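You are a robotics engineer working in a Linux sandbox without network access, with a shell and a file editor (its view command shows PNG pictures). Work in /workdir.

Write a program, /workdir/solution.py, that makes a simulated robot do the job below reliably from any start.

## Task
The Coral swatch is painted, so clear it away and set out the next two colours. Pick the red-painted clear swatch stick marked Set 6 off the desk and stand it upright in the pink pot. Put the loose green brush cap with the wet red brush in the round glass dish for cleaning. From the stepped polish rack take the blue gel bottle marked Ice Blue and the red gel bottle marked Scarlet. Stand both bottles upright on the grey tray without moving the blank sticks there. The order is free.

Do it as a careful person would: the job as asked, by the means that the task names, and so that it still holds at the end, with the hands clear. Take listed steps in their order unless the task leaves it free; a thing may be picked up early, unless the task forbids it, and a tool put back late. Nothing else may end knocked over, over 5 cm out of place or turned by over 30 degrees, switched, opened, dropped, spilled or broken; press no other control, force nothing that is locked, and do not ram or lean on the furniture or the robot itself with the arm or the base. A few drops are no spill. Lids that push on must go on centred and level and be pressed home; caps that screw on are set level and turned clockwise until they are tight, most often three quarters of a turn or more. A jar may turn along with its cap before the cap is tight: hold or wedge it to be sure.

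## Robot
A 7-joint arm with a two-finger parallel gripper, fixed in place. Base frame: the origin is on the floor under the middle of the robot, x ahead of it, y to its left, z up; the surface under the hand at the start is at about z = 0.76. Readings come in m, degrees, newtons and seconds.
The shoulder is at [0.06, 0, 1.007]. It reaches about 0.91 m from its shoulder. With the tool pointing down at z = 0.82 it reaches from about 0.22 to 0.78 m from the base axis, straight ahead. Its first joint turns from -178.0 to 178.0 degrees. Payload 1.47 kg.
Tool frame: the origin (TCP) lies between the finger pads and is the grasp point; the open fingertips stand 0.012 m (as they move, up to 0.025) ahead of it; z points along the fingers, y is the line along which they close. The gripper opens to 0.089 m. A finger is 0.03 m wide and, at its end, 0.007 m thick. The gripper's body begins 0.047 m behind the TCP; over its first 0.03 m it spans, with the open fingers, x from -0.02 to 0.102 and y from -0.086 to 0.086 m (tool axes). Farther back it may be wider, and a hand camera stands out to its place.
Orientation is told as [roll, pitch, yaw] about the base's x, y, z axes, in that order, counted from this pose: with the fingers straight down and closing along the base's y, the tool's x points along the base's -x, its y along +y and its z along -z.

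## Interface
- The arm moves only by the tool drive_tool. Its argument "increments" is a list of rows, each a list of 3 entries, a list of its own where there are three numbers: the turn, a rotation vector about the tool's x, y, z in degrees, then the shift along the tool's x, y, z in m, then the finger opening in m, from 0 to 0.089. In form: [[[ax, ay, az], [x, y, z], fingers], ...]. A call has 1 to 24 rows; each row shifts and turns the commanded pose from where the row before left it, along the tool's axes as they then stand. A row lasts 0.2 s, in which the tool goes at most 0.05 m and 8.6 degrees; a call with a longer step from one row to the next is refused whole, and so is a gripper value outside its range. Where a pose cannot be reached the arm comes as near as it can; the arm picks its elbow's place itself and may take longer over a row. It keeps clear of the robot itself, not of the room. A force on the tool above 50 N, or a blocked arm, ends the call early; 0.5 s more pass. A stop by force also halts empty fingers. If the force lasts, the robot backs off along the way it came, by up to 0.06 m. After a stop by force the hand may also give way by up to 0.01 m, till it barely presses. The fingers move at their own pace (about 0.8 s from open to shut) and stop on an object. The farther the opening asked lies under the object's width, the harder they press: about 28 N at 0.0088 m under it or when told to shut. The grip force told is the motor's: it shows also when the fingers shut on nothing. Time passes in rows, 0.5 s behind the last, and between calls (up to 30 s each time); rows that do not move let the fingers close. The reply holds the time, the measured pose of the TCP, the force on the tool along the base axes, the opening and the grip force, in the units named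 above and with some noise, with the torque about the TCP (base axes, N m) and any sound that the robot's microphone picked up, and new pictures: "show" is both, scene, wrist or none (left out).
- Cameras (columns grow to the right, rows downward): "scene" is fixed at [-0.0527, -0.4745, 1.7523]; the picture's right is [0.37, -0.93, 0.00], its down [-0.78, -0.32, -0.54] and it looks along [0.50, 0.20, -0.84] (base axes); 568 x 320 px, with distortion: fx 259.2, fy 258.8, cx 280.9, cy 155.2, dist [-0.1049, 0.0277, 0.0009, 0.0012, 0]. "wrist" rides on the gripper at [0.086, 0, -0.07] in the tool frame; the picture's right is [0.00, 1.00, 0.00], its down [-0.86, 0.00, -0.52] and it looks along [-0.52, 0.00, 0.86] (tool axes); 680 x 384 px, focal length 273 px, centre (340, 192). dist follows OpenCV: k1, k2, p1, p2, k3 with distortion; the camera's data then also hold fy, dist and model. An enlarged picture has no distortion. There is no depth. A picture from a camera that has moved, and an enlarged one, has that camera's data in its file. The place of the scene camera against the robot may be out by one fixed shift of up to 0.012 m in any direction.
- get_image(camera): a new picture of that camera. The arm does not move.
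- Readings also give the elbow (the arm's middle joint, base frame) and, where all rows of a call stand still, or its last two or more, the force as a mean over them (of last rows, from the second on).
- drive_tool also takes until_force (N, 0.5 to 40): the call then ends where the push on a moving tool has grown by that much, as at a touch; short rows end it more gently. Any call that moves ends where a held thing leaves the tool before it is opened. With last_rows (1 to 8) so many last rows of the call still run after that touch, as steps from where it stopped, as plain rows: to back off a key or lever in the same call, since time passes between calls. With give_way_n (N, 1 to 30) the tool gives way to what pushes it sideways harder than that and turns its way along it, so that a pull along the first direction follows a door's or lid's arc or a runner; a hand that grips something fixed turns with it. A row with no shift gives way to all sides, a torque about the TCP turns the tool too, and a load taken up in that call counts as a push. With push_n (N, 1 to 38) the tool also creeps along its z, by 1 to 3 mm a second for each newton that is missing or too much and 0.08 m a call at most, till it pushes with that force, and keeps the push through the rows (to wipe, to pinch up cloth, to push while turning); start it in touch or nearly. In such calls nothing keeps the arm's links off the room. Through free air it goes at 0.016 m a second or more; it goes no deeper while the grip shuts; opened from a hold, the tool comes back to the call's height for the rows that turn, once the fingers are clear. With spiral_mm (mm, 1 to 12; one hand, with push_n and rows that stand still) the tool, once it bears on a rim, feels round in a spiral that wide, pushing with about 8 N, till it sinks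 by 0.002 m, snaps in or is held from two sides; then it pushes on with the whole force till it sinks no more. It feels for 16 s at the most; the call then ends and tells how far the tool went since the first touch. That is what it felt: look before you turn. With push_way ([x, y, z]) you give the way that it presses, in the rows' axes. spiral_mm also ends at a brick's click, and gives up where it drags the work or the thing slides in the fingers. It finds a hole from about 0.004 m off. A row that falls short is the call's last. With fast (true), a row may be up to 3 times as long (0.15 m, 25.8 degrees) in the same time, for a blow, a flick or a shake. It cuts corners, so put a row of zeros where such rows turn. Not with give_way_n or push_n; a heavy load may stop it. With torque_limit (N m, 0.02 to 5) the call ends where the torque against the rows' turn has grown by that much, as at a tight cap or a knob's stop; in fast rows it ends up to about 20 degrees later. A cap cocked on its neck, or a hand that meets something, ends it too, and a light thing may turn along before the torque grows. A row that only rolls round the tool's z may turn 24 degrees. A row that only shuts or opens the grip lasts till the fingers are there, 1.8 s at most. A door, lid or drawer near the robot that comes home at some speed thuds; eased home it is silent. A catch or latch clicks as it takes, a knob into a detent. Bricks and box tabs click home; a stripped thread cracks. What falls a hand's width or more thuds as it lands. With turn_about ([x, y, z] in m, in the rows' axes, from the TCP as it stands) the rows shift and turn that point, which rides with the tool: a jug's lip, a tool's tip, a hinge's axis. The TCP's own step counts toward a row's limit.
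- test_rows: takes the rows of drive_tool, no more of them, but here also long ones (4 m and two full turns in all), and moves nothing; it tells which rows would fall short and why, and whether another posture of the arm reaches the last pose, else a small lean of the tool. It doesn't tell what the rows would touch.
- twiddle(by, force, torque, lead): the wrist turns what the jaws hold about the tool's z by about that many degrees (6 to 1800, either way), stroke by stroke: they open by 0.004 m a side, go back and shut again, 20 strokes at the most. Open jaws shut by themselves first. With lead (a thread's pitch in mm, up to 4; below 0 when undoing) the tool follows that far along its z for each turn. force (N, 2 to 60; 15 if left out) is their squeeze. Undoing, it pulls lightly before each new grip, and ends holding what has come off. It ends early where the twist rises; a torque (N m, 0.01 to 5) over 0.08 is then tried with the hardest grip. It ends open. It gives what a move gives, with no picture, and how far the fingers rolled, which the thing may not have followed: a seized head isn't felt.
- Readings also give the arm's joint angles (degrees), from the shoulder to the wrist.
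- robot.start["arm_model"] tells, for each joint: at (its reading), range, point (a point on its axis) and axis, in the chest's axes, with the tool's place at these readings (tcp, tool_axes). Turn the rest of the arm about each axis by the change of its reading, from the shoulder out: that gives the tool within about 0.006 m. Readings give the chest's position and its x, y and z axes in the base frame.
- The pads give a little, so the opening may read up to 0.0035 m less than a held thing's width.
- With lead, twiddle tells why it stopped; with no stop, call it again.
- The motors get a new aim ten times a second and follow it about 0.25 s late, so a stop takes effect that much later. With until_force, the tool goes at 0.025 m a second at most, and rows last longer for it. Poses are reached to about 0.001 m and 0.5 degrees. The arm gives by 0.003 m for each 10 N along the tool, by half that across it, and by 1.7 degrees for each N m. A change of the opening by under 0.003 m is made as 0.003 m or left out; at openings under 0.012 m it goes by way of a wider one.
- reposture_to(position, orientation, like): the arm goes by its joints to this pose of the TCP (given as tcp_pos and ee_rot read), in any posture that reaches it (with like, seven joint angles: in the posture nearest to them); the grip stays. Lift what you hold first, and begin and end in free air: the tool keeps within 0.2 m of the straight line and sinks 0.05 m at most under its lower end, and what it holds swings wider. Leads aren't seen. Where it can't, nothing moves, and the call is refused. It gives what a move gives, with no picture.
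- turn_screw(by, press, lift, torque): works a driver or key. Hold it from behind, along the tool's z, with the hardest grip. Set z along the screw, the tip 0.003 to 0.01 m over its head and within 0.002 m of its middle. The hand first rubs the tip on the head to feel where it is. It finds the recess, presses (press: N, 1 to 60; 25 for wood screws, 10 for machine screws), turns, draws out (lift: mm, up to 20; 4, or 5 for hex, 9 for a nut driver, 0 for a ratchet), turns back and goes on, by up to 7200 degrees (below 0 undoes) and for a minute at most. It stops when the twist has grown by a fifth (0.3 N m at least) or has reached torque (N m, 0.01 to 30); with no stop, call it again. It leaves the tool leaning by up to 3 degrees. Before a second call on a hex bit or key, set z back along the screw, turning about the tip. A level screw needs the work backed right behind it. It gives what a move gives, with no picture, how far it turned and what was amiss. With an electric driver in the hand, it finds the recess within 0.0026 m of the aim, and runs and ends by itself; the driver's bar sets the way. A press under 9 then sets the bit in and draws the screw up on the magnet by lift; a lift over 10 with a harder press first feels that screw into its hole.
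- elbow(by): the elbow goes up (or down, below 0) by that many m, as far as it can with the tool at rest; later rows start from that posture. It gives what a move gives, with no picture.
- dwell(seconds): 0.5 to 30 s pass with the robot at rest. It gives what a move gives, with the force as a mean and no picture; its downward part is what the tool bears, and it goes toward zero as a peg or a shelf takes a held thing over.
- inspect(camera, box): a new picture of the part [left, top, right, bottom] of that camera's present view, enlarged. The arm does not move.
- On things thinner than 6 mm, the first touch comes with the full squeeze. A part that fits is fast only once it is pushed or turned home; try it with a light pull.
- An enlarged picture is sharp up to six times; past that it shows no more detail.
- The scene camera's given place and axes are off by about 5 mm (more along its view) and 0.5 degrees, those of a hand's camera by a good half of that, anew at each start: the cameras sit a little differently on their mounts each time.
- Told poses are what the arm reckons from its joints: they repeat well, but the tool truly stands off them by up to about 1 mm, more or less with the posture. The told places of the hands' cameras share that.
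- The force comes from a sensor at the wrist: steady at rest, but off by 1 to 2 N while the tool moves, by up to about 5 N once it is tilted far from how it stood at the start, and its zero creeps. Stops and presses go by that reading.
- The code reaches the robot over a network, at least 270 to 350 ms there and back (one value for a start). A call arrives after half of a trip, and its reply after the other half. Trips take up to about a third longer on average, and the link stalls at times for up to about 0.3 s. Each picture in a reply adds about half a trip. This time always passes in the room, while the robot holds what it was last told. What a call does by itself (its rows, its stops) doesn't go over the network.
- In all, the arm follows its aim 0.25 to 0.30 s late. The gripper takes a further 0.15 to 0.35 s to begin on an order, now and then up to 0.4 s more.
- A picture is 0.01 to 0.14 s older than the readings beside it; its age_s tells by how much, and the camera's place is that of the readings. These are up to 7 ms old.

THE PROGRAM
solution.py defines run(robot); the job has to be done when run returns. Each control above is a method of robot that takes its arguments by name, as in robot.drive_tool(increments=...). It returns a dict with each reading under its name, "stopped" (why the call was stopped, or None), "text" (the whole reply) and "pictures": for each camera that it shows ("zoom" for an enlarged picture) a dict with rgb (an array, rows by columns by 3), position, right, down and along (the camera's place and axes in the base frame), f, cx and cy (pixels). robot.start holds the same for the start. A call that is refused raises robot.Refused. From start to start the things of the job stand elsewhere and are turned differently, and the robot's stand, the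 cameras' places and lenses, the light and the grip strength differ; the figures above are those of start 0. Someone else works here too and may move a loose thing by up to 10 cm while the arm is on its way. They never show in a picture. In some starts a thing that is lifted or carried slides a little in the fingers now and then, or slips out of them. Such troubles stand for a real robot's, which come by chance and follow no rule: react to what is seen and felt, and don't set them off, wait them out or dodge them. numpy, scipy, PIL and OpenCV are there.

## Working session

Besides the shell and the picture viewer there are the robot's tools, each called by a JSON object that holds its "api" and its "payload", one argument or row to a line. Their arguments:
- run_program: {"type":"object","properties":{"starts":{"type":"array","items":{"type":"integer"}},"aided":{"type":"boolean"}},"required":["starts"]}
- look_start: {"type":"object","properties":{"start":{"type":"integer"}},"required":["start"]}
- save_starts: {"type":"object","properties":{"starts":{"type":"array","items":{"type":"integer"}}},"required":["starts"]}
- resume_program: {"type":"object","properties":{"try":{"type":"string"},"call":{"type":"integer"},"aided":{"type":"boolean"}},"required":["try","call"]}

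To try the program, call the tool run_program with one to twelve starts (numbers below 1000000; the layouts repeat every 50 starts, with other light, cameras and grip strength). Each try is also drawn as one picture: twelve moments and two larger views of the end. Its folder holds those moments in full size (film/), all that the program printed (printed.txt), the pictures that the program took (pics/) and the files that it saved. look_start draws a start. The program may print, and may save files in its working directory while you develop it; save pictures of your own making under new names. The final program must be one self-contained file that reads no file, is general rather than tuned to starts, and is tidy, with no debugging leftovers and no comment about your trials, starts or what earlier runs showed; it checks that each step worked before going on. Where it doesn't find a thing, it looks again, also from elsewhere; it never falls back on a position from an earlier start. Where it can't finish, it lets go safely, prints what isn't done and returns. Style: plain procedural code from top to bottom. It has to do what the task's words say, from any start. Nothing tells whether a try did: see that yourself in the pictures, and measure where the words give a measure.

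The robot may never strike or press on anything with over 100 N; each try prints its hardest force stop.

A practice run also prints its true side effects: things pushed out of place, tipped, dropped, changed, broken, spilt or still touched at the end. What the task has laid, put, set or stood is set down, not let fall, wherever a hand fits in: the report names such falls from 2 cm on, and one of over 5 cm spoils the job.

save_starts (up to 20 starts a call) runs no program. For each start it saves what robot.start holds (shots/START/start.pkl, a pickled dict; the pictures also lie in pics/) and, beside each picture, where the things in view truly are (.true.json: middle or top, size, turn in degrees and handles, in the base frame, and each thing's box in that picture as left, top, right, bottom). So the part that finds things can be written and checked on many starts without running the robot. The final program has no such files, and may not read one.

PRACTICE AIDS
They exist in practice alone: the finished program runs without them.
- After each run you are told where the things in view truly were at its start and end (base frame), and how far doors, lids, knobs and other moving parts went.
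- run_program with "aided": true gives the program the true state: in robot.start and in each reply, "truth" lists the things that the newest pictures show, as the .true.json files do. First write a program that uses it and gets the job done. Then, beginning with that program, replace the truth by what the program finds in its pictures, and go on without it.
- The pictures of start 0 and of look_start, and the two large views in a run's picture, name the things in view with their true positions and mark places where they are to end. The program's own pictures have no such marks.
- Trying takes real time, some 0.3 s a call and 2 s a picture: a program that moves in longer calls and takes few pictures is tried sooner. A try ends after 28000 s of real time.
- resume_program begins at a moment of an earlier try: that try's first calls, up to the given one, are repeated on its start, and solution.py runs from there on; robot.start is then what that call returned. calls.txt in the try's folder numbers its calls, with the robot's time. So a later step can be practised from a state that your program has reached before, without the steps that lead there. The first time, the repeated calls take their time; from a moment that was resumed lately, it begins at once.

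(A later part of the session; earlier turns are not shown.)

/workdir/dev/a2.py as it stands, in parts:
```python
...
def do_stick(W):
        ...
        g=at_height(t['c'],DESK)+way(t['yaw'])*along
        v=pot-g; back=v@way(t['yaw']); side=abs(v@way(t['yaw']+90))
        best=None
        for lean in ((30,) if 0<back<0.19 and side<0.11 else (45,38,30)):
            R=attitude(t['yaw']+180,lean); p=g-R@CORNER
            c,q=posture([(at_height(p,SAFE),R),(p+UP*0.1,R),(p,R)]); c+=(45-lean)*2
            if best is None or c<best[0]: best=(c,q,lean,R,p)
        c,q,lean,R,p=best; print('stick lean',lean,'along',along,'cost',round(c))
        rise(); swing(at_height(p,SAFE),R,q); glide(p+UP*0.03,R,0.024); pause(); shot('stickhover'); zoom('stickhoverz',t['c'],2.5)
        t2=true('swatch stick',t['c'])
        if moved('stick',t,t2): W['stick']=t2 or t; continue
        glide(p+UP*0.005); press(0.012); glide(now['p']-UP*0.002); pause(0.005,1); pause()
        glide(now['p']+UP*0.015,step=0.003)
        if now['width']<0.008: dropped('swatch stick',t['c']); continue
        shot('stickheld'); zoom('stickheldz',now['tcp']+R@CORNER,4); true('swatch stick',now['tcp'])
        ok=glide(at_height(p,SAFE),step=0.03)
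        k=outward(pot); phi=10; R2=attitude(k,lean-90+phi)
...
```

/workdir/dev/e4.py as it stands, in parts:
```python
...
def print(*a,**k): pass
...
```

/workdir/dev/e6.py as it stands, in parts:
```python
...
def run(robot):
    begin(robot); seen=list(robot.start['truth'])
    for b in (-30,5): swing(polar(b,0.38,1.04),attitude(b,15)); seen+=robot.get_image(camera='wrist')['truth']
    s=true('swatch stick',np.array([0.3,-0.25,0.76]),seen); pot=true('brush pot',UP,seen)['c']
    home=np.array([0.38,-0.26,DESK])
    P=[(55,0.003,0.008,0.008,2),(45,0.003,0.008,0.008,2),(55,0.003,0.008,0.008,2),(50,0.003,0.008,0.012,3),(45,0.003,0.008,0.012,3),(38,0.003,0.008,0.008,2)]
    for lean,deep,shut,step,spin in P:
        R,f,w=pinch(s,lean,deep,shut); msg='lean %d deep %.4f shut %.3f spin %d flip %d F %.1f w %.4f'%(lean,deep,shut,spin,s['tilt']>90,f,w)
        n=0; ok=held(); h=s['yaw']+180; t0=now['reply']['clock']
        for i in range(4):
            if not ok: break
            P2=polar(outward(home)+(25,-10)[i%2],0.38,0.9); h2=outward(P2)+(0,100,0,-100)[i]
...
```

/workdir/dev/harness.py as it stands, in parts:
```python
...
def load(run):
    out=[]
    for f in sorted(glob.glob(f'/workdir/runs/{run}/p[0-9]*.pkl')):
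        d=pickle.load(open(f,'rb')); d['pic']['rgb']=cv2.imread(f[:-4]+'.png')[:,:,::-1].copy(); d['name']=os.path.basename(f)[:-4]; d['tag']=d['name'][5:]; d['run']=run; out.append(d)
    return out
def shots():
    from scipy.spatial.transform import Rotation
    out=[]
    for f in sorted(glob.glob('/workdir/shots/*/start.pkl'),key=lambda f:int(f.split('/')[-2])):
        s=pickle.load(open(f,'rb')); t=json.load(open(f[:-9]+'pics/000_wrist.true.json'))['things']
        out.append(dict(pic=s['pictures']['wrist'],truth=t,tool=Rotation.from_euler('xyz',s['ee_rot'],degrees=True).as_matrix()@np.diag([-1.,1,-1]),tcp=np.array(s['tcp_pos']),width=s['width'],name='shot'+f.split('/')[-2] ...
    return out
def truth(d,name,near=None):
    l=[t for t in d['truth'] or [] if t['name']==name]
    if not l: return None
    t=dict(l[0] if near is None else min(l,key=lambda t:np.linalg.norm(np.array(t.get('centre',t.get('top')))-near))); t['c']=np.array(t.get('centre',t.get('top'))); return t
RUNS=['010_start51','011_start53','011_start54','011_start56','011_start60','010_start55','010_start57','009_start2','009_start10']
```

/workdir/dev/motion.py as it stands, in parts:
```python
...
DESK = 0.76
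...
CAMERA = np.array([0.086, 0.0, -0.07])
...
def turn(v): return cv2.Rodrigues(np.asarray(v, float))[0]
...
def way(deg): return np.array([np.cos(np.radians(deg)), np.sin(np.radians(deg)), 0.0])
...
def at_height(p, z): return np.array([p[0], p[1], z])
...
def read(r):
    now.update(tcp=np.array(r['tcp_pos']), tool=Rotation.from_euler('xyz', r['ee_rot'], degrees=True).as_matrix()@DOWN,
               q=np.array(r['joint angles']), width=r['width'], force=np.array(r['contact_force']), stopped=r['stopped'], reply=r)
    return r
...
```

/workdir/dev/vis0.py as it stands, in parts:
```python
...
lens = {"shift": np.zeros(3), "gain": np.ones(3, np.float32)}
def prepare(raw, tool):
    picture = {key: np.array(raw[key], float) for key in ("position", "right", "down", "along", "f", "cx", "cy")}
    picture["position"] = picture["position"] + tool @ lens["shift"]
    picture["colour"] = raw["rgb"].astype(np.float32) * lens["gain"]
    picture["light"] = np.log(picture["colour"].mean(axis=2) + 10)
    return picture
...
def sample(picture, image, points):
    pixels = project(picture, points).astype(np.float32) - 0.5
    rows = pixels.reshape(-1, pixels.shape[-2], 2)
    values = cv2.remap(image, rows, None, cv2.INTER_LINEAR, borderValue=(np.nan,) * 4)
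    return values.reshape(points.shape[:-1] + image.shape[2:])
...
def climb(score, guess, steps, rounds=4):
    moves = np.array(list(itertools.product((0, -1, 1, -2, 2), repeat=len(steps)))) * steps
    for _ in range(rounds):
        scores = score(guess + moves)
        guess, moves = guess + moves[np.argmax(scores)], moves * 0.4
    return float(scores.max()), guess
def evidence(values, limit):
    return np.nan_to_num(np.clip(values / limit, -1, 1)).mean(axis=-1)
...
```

View /workdir/dev/a.png

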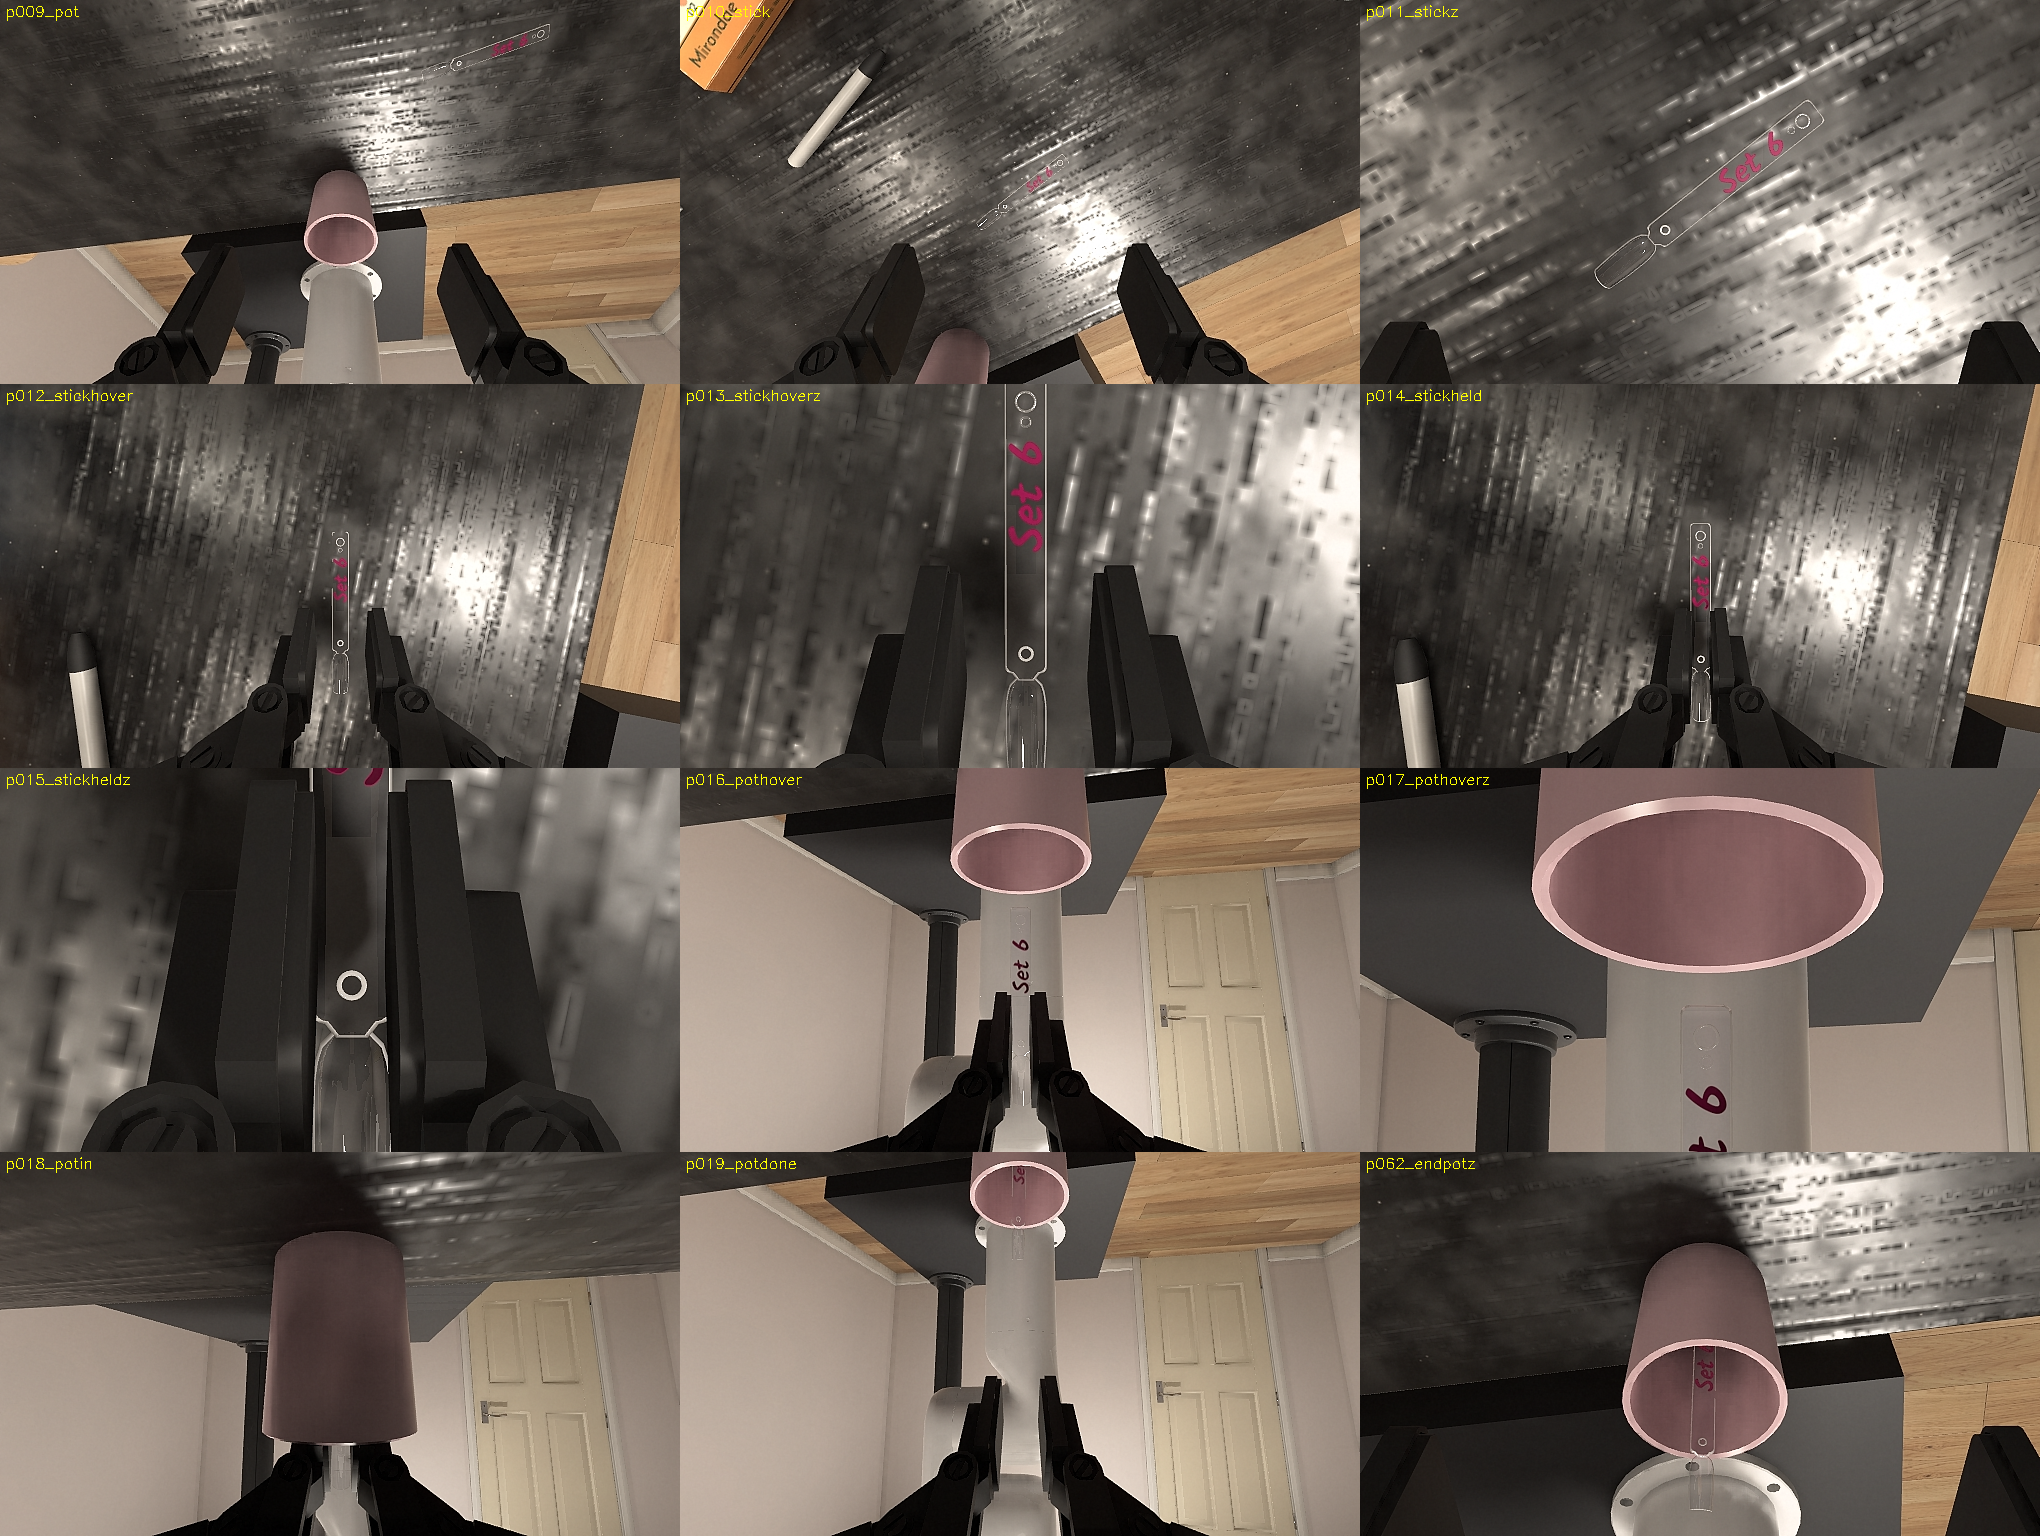

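View /workdir/dev/b.png

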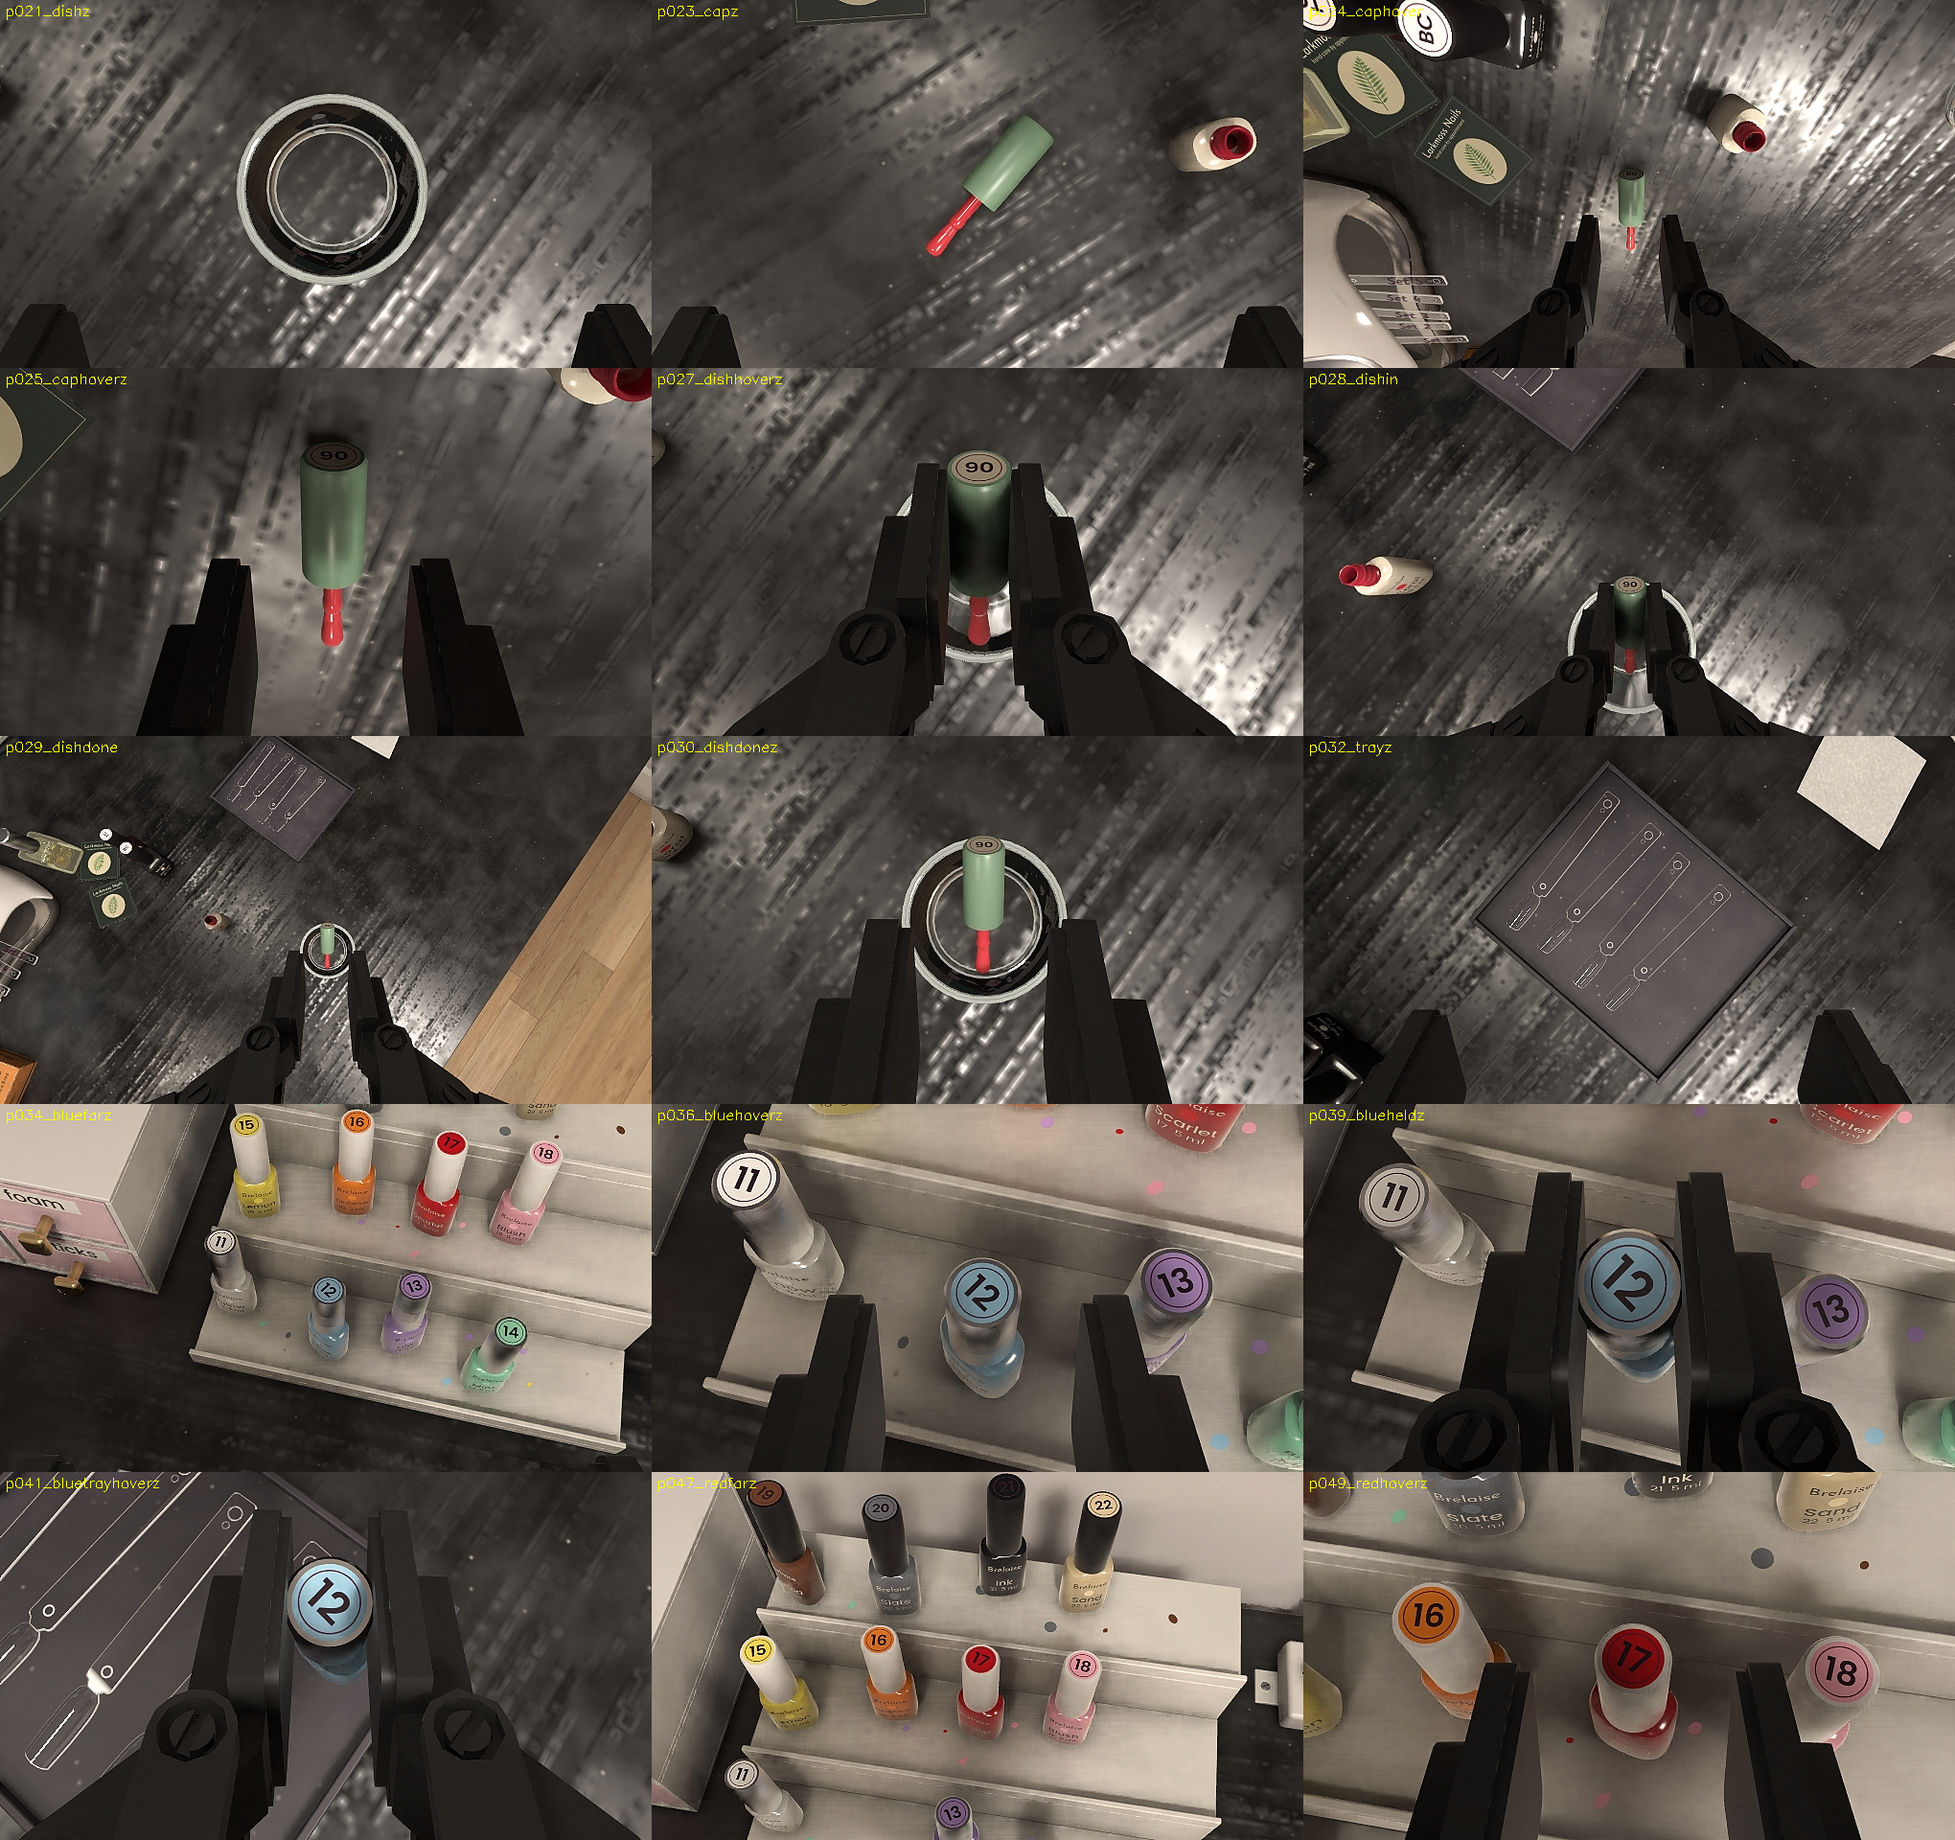

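```bash
cd /workdir; cat > dev/c1.py <<'E'
exec(open('/workdir/dev/harness.py').read()); exec(open('/workdir/dev/motion.py').read()); exec(open('/workdir/dev/vis0.py').read())
TS=pickle.load(open('/workdir/dev/true_shift.pkl','rb')); print(type(TS), list(TS.items())[:2])
tiles=[]
for run in RUNS[:7]:
    D=[d for d in load(run) if d['tag'] in('near','far')]
    d=D[0]; lens['shift']=np.array(TS[run][:3]) if run in TS else 0
    pic=prepare(d['pic'],d['tool']); mx=np.max([prepare(e['pic'],e['tool'])['light'] for e in D],axis=0)
    y,z=np.meshgrid(np.arange(-0.07,0.07,0.0001),np.arange(0.02,-0.035,-0.0001))
    P=d['tcp']+np.stack([y*0+0.0155,y,z],-1)@d['tool'].T
    v=sample(pic,mx,P); tiles.append(np.nan_to_num((v-2.8)*90).clip(0,255).astype(np.uint8)); print(run,d['width'],d['tool'].T@(d['pic']['position']-d['tcp']))
m=np.mean(tiles,axis=0).astype(np.uint8); m=cv2.cvtColor(m,cv2.COLOR_GRAY2BGR)
for k in range(0,1400,50): cv2.line(m,(k,0),(k,8),(0,255,255)); cv2.putText(m,str((k-700)//10),(k-8,22),0,0.35,(0,255,255))
for k in range(0,550,50): cv2.line(m,(690,k),(710,k),(0,255,255)); cv2.putText(m,str((200-k)//10),(715,k+4),0,0.35,(0,255,255))
cv2.imwrite('/workdir/dev/a.png',m)
E
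python dev/c1.py
```

```text
<class 'dict'> [('010_start51', array([ 0.0032, -0.0007, -0.0005,  0.0031, -0.0009, -0.0008])), ('011_start53', array([ 0.0047, -0.0016, -0.0053, -0.0008,  0.0007,  0.001 ]))]
010_start51 0.0888 [ 0.0868  0.0004 -0.0702]
011_start53 0.0888 [ 0.0866  0.0006 -0.0705]
011_start54 0.0888 [ 0.0868  0.0006 -0.0701]
011_start56 0.0888 [ 0.0866 -0.0006 -0.0707]
011_start60 0.0888 [ 0.0871  0.0002 -0.0704]
010_start55 0.0888 [ 0.0871  0.0007 -0.0702]
010_start57 0.0888 [ 0.086  0.001 -0.071]
```

View /workdir/dev/a.png

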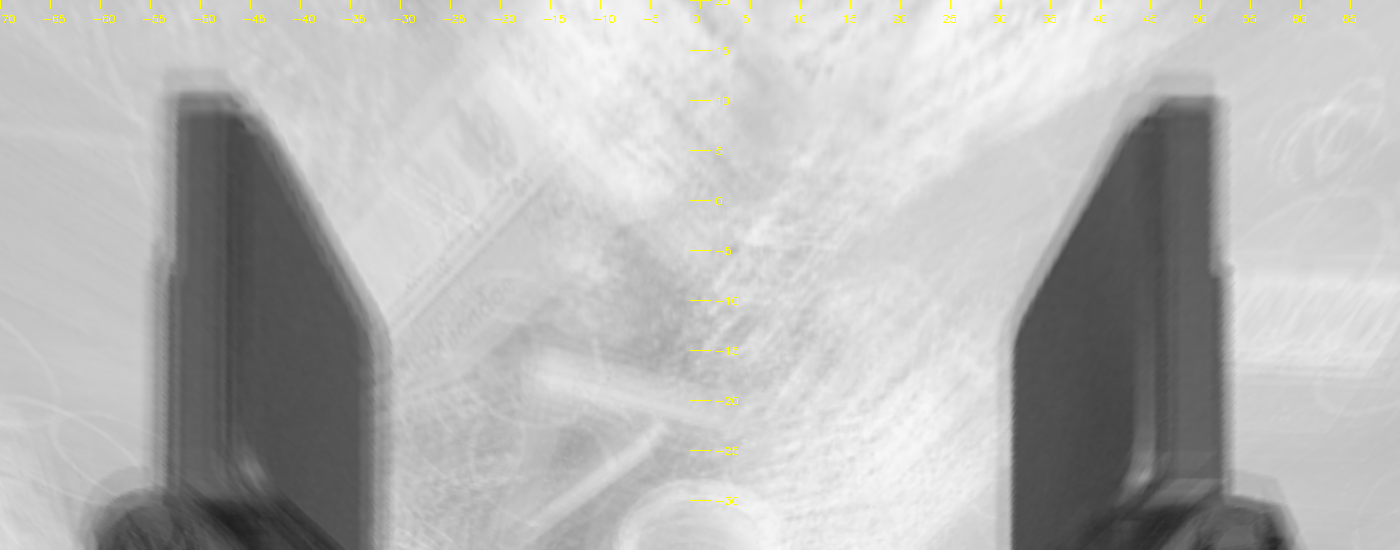

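```bash
cd /workdir; cat > dev/c1.py <<'E'
exec(open('/workdir/dev/harness.py').read()); exec(open('/workdir/dev/motion.py').read()); exec(open('/workdir/dev/vis0.py').read())
TS=pickle.load(open('/workdir/dev/true_shift.pkl','rb'))
A=np.array([np.r_[d['tool'].T@(d['pic']['position']-d['tcp']),d['tool'].T@d['pic']['along'],d['tool'].T@d['pic']['right'],d['pic']['f'],d['pic']['cx'],d['pic']['cy']] for d in shots()])
print(A.mean(0),A.std(0))
a=np.radians(31.0)
def handview(light,shift,rot=np.zeros(3)):
    Q=turn(rot)
    return dict(position=CAMERA+shift,right=Q@np.array([0,1.,0]),down=Q@np.array([-np.cos(a),0,-np.sin(a)]),along=Q@np.array([-np.sin(a),0,np.cos(a)]),f=273.2,cx=340,cy=192,light=light)
for userot in (0,1):
  tiles=[]
  for run in RUNS[:7]:
    D=[d for d in load(run) if d['tag'] in('near','far')]
    mx=np.max([prepare(e['pic'],e['tool'])['light'] for e in D],axis=0)
    pic=handview(mx,TS[run][:3],TS[run][3:]*userot)
    y,z=np.meshgrid(np.arange(-0.07,0.07,0.0001),np.arange(0.02,-0.035,-0.0001))
    v=sample(pic,mx,np.stack([y*0+0.0155,y,z],-1)); tiles.append(np.nan_to_num((v-2.8)*90).clip(0,255).astype(np.uint8))
  m=np.mean(tiles,axis=0).astype(np.uint8); m=cv2.cvtColor(m,cv2.COLOR_GRAY2BGR)
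  for k in range(0,1400,50): cv2.line(m,(k,0),(k,8),(0,255,255)); cv2.putText(m,str((k-700)//10),(k-8,22),0,0.35,(0,255,255))
  for k in range(0,550,50): cv2.line(m,(690,k),(710,k),(0,255,255)); cv2.putText(m,str((200-k)//10),(715,k+4),0,0.35,(0,255,255))
  if userot: cv2.imwrite('/workdir/dev/a.png',np.vstack([m0,m]))
  m0=m
E
python dev/c1.py
```

```text
[  0.0862   0.0001  -0.0705  -0.517    0.0001   0.856   -0.0003   1.      -0.0003 273.2    340.     192.    ] [0.0007 0.0006 0.0002 0.0008 0.001  0.0005 0.0012 0.     0.001  0.     0.     0.    ]
```

View /workdir/dev/a.png

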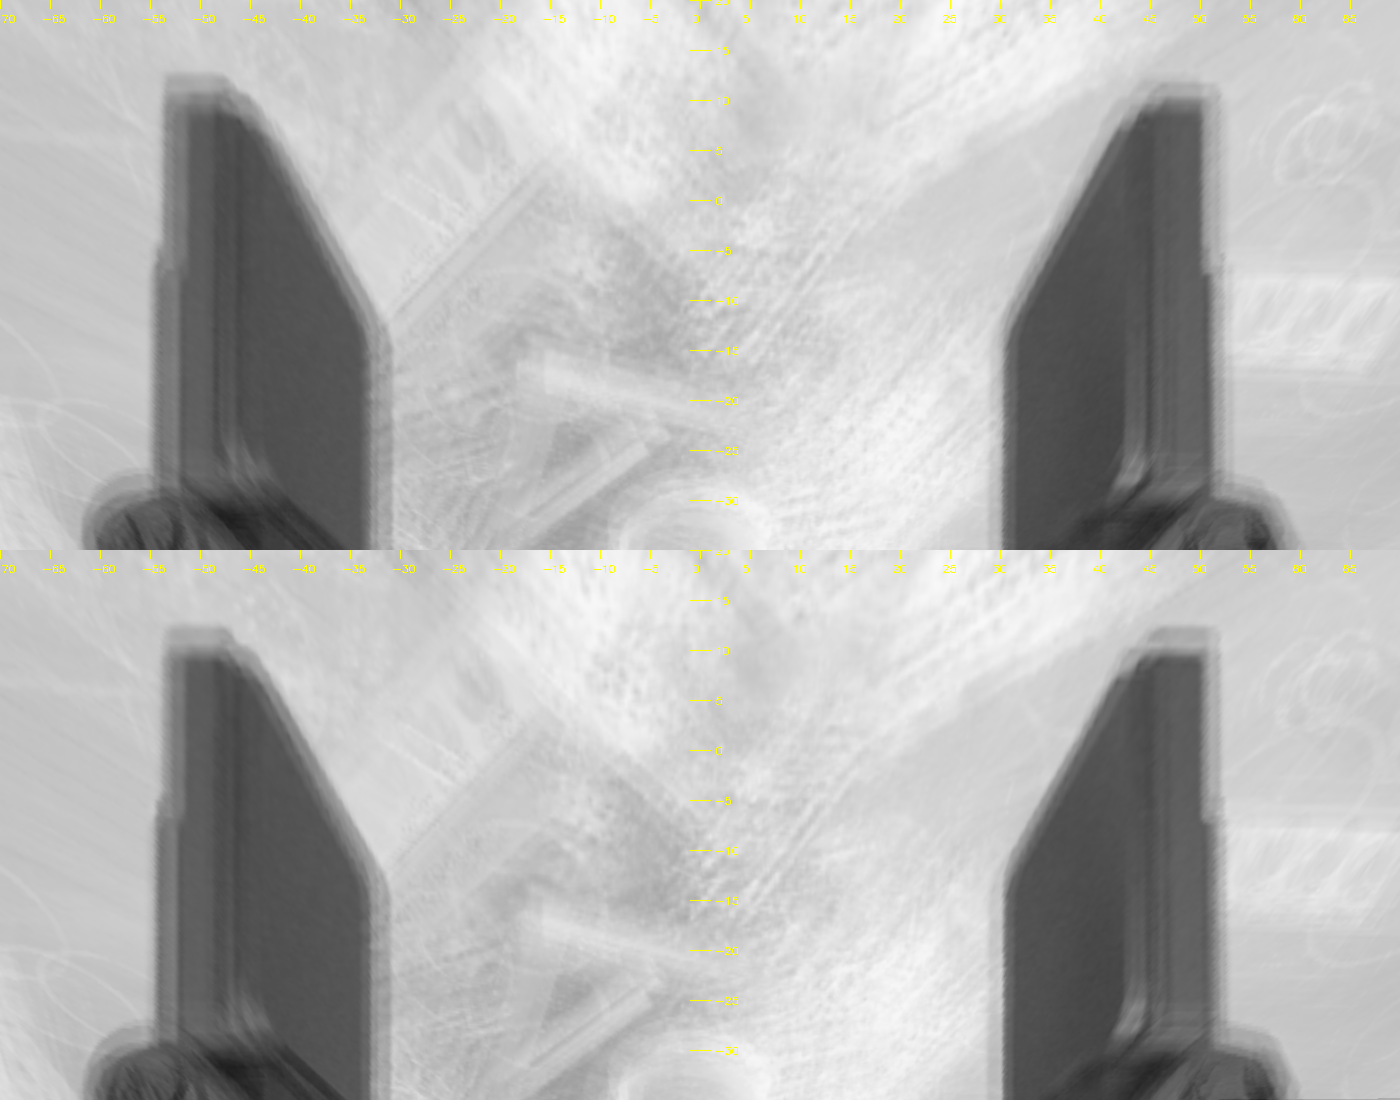

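```bash
cd /workdir; cat > dev/c2.py <<'E'
exec(open('/workdir/dev/harness.py').read()); exec(open('/workdir/dev/motion.py').read()); exec(open('/workdir/dev/vis0.py').read())
for run in RUNS[:5]:
    D=load(run)
    for tags in (('near','far'),('stickhover','caphover','bluehover','redhover'),('pot','dish','stick','cap','tray')):
        A=np.array([d['tool'].T@(d['pic']['position']-d['tcp'])-CAMERA for d in D if d['tag'] in tags])*1000
        print(run,tags[0],A.mean(0).round(2),A.std(0).round(2))
E
python dev/c2.py; python - <<'E'
import pickle
s=pickle.load(open('/workdir/shots/3/start.pkl','rb')); print({k:v for k,v in s.items() if k not in('pictures','arm_model','text')}); print({k:v for k,v in s['pictures']['wrist'].items() if k!='rgb'})
E
```

```text
010_start51 near [ 0.55  0.65 -0.57] [0.46 0.2  0.31]
010_start51 stickhover [ 0.61  0.55 -0.74] [0.51 0.25 0.3 ]
010_start51 pot [ 0.6   0.4  -0.38] [0.53 0.46 0.34]
011_start53 near [ 0.19  0.52 -0.7 ] [0.33 0.25 0.23]
011_start53 stickhover [ 0.38  0.52 -0.56] [0.29 0.09 0.25]
011_start53 pot [ 0.17  0.68 -0.52] [0.44 0.14 0.32]
011_start54 near [ 0.4   0.81 -0.49] [0.4  0.27 0.23]
011_start54 stickhover [ 0.54  0.55 -0.43] [0.13 0.41 0.16]
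011_start54 pot [ 0.28  0.72 -0.55] [0.28 0.19 0.4 ]
011_start56 near [ 1.07 -0.47 -0.34] [0.27 0.43 0.25]
011_start56 stickhover [ 0.84 -0.25 -0.07] [0.44 0.25 0.43]
011_start56 pot [ 0.63 -0.7  -0.42] [0.32 0.38 0.35]
011_start60 near [ 0.81  0.59 -0.25] [0.43 0.32 0.22]
011_start60 stickhover [ 0.6   0.49 -0.26] [0.19 0.34 0.37]
011_start60 pot [ 0.92  0.37 -0.08] [0.2  0.26 0.27]
{'stopped': None, 'clock': 0.0, 'tcp_pos': [0.3642, 0.1437, 1.0879], 'ee_rot': [-0.1, 0.0, 0.0], 'contact_force': [0.0, 0.0, 0.0], 'torque': [0.0, 0.0, 0.0], 'width': 0.0889, 'finger_force': 0.0, 'joint angles': [68.9, -33.7, -31.2, 122.4, -16.8, 87.5, -137.1], 'elbow': [0.0401, -0.1268, 1.276], 'chest position': [-0.0, -0.0001, 1.007], 'chest axes': [[1.0, -0.0002, 0.0], [0.0002, 1.0, 0.0], [0.0, 0.0, 1.0]]}
{'position': array([0.2772, 0.1432, 1.1582]), 'right': array([ 5.0e-04,  1.0e+00, -1.2e-03]), 'down': array([8.555e-01, 2.000e-04, 5.177e-01]), 'along': array([ 0.5177, -0.0013, -0.8555]), 'f': 273.2, 'cx': 340.0, 'cy': 192.0, 'age_s': 0.04}
```

```bash
cd /workdir; cat > dev/c3.py <<'E'
exec(open('/workdir/dev/harness.py').read()); exec(open('/workdir/dev/motion.py').read()); exec(open('/workdir/dev/vis0.py').read())
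from scipy.optimize import minimize
TS=pickle.load(open('/workdir/dev/true_shift.pkl','rb'))
a=np.radians(31.1)
def handview(light):
    return dict(position=CAMERA,right=np.array([0,1.,0]),down=np.array([-np.cos(a),0,-np.sin(a)]),along=np.array([-np.sin(a),0,np.cos(a)]),f=273.2,cx=340,cy=192,light=light)
pics={}
for run in RUNS:
    D=[d for d in load(run) if d['tag'] in('near','far')]
    if D: pics[run]=handview(np.max([prepare(e['pic'],e['tool'])['light'] for e in D],axis=0))
def model(m):
    yo,zt,zp,xl=m
    edges=[((15.5,yo,9),(15.5,yo,-5),(0,1,0)),((15.5,3,zt),(15.5,6.5,zt),(0,0,1)),((12,0,zp),(-12,0,zp),(0,-0.7,0.7)),((xl,0,6),(xl,0,-12),(0,-1,0))]
    P=np.concatenate([np.linspace(a,b,10) for a,b,n in edges])/1000+[0,0.0444,0]; N=np.repeat([n for a,b,n in edges],10,axis=0)/1000
    return np.r_[P,P*[1,-1,1]],np.r_[N,N*[1,-1,1]]
def fit(pic,m):
    P,N=model(m)
    def score(s):
        Q=P-s[:,None]
        return sum(evidence(sample(pic,pic['light'],Q+N*d)-sample(pic,pic['light'],Q-N*d),1.5) for d in (0.4,1.2))/2
    G=np.stack(np.meshgrid(*[np.arange(-10,10.1,1)/1000]*3),-1).reshape(-1,3)
    return climb(score,G[np.argmax(score(G))],[0.0005]*3)
m=np.array([7.3,11,9.5,-15.0])
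for it in range(2):
    t=time.time(); F={r:fit(p,m) for r,p in pics.items()}; print(time.time()-t)
    E=np.array([F[r][1]-TS[r][:3] for r in F])*1000
    for r,e in zip(F,E): print(r,round(F[r][0],3),(F[r][1]*1000).round(1),e.round(1))
    print(E.mean(0),E.std(0))
    def neg(x):
        P,N=model(x[:4]); tot=0
        for r,pic in pics.items():
            Q=(P-(F[r][1]-E.mean(0)*[1,0,1]/1000))[None]
            tot+=sum(evidence(sample(pic,pic['light'],Q+N*d)-sample(pic,pic['light'],Q-N*d),1.5) for d in (0.4,1.2))[0]
        return -tot
    m=minimize(neg,m,method='Powell').x; print(m)
E
python dev/c3.py
```

```text
0.7166140079498291
010_start51 0.704 [2.6 0.5 0.7] [-0.6  1.2  1.3]
011_start53 0.73 [ 5.  -0.4 -3.8] [0.4 1.2 1.5]
011_start54 0.636 [-0.6  0.9  3.5] [1.6 0.6 0.9]
011_start56 0.655 [-2.5 -0.9  2.2] [-0.3 -0.6  0.9]
011_start60 0.63 [-2.8 -2.   4.8] [-0.7  1.9  2.1]
010_start55 0.672 [ 1.2  0.2 -3.2] [-0.3  1.9 -1.1]
010_start57 0.71 [-4.3 -0.3  4.6] [-1.2  0.9 -0. ]
[-0.1725  1.0157  0.7731] [0.8562 0.804  0.9761]
[  7.3998  10.3881  10.4365 -13.9159]
0.6575195789337158
010_start51 0.841 [ 2.8  0.5 -0.1] [-0.4  1.2  0.4]
011_start53 0.871 [ 5.3 -0.4 -4.7] [0.7 1.2 0.6]
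011_start54 0.796 [-0.4  0.8  2.6] [1.8 0.6 0. ]
011_start56 0.818 [-2.3 -1.   1.5] [-0.2 -0.7  0.2]
011_start60 0.798 [-2.8 -2.   4.2] [-0.7  1.9  1.5]
010_start55 0.829 [ 1.4  0.1 -3.9] [-0.1  1.8 -1.8]
010_start57 0.82 [-4.  -0.4  4.4] [-0.9  0.8 -0.2]
[0.0287 0.9791 0.0988] [0.8757 0.8213 0.9101]
[  7.4286  10.2397  10.4295 -13.9711]
```

```bash
cd /workdir; cat > dev/c4.py <<'E'
exec(open('/workdir/dev/harness.py').read()); exec(open('/workdir/dev/motion.py').read()); exec(open('/workdir/dev/vis0.py').read())
TS=pickle.load(open('/workdir/dev/true_shift.pkl','rb'))
tiles=[]
for run in RUNS:
    lens['shift']=TS[run][:3]
    for d in load(run):
        if d['tag'] in('stickz','stickhoverz'):
            t=truth(d,'swatch stick',np.array([0.3,-0.25,0.76]))
            if t is None: continue
            pic=prepare(d['pic'],d['tool'])
            u,v=np.meshgrid(np.arange(-5,105,0.125),np.arange(8,-8,-0.125))
            P=at_height(t['c'],DESK+0.001)+((u[...,None]-50)*way(t['yaw'])+v[...,None]*way(t['yaw']+90))/1000
            im=np.nan_to_num(sample(pic,pic['colour'],P)).astype(np.uint8)[:,:,::-1].copy(); cv2.putText(im,run[4:]+d['tag'],(0,12),0,0.4,(0,255,255))
            for k in range(40,880,80): cv2.line(im,(k,120),(k,128),(0,255,255))
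            tiles.append(im)
if len(tiles)%2: tiles.append(tiles[0]*0)
cv2.imwrite('/workdir/dev/a.png',np.vstack([np.hstack(tiles[i:i+2]) for i in range(0,len(tiles),2)]))
E
python dev/c4.py
```

```text
(no output)
```

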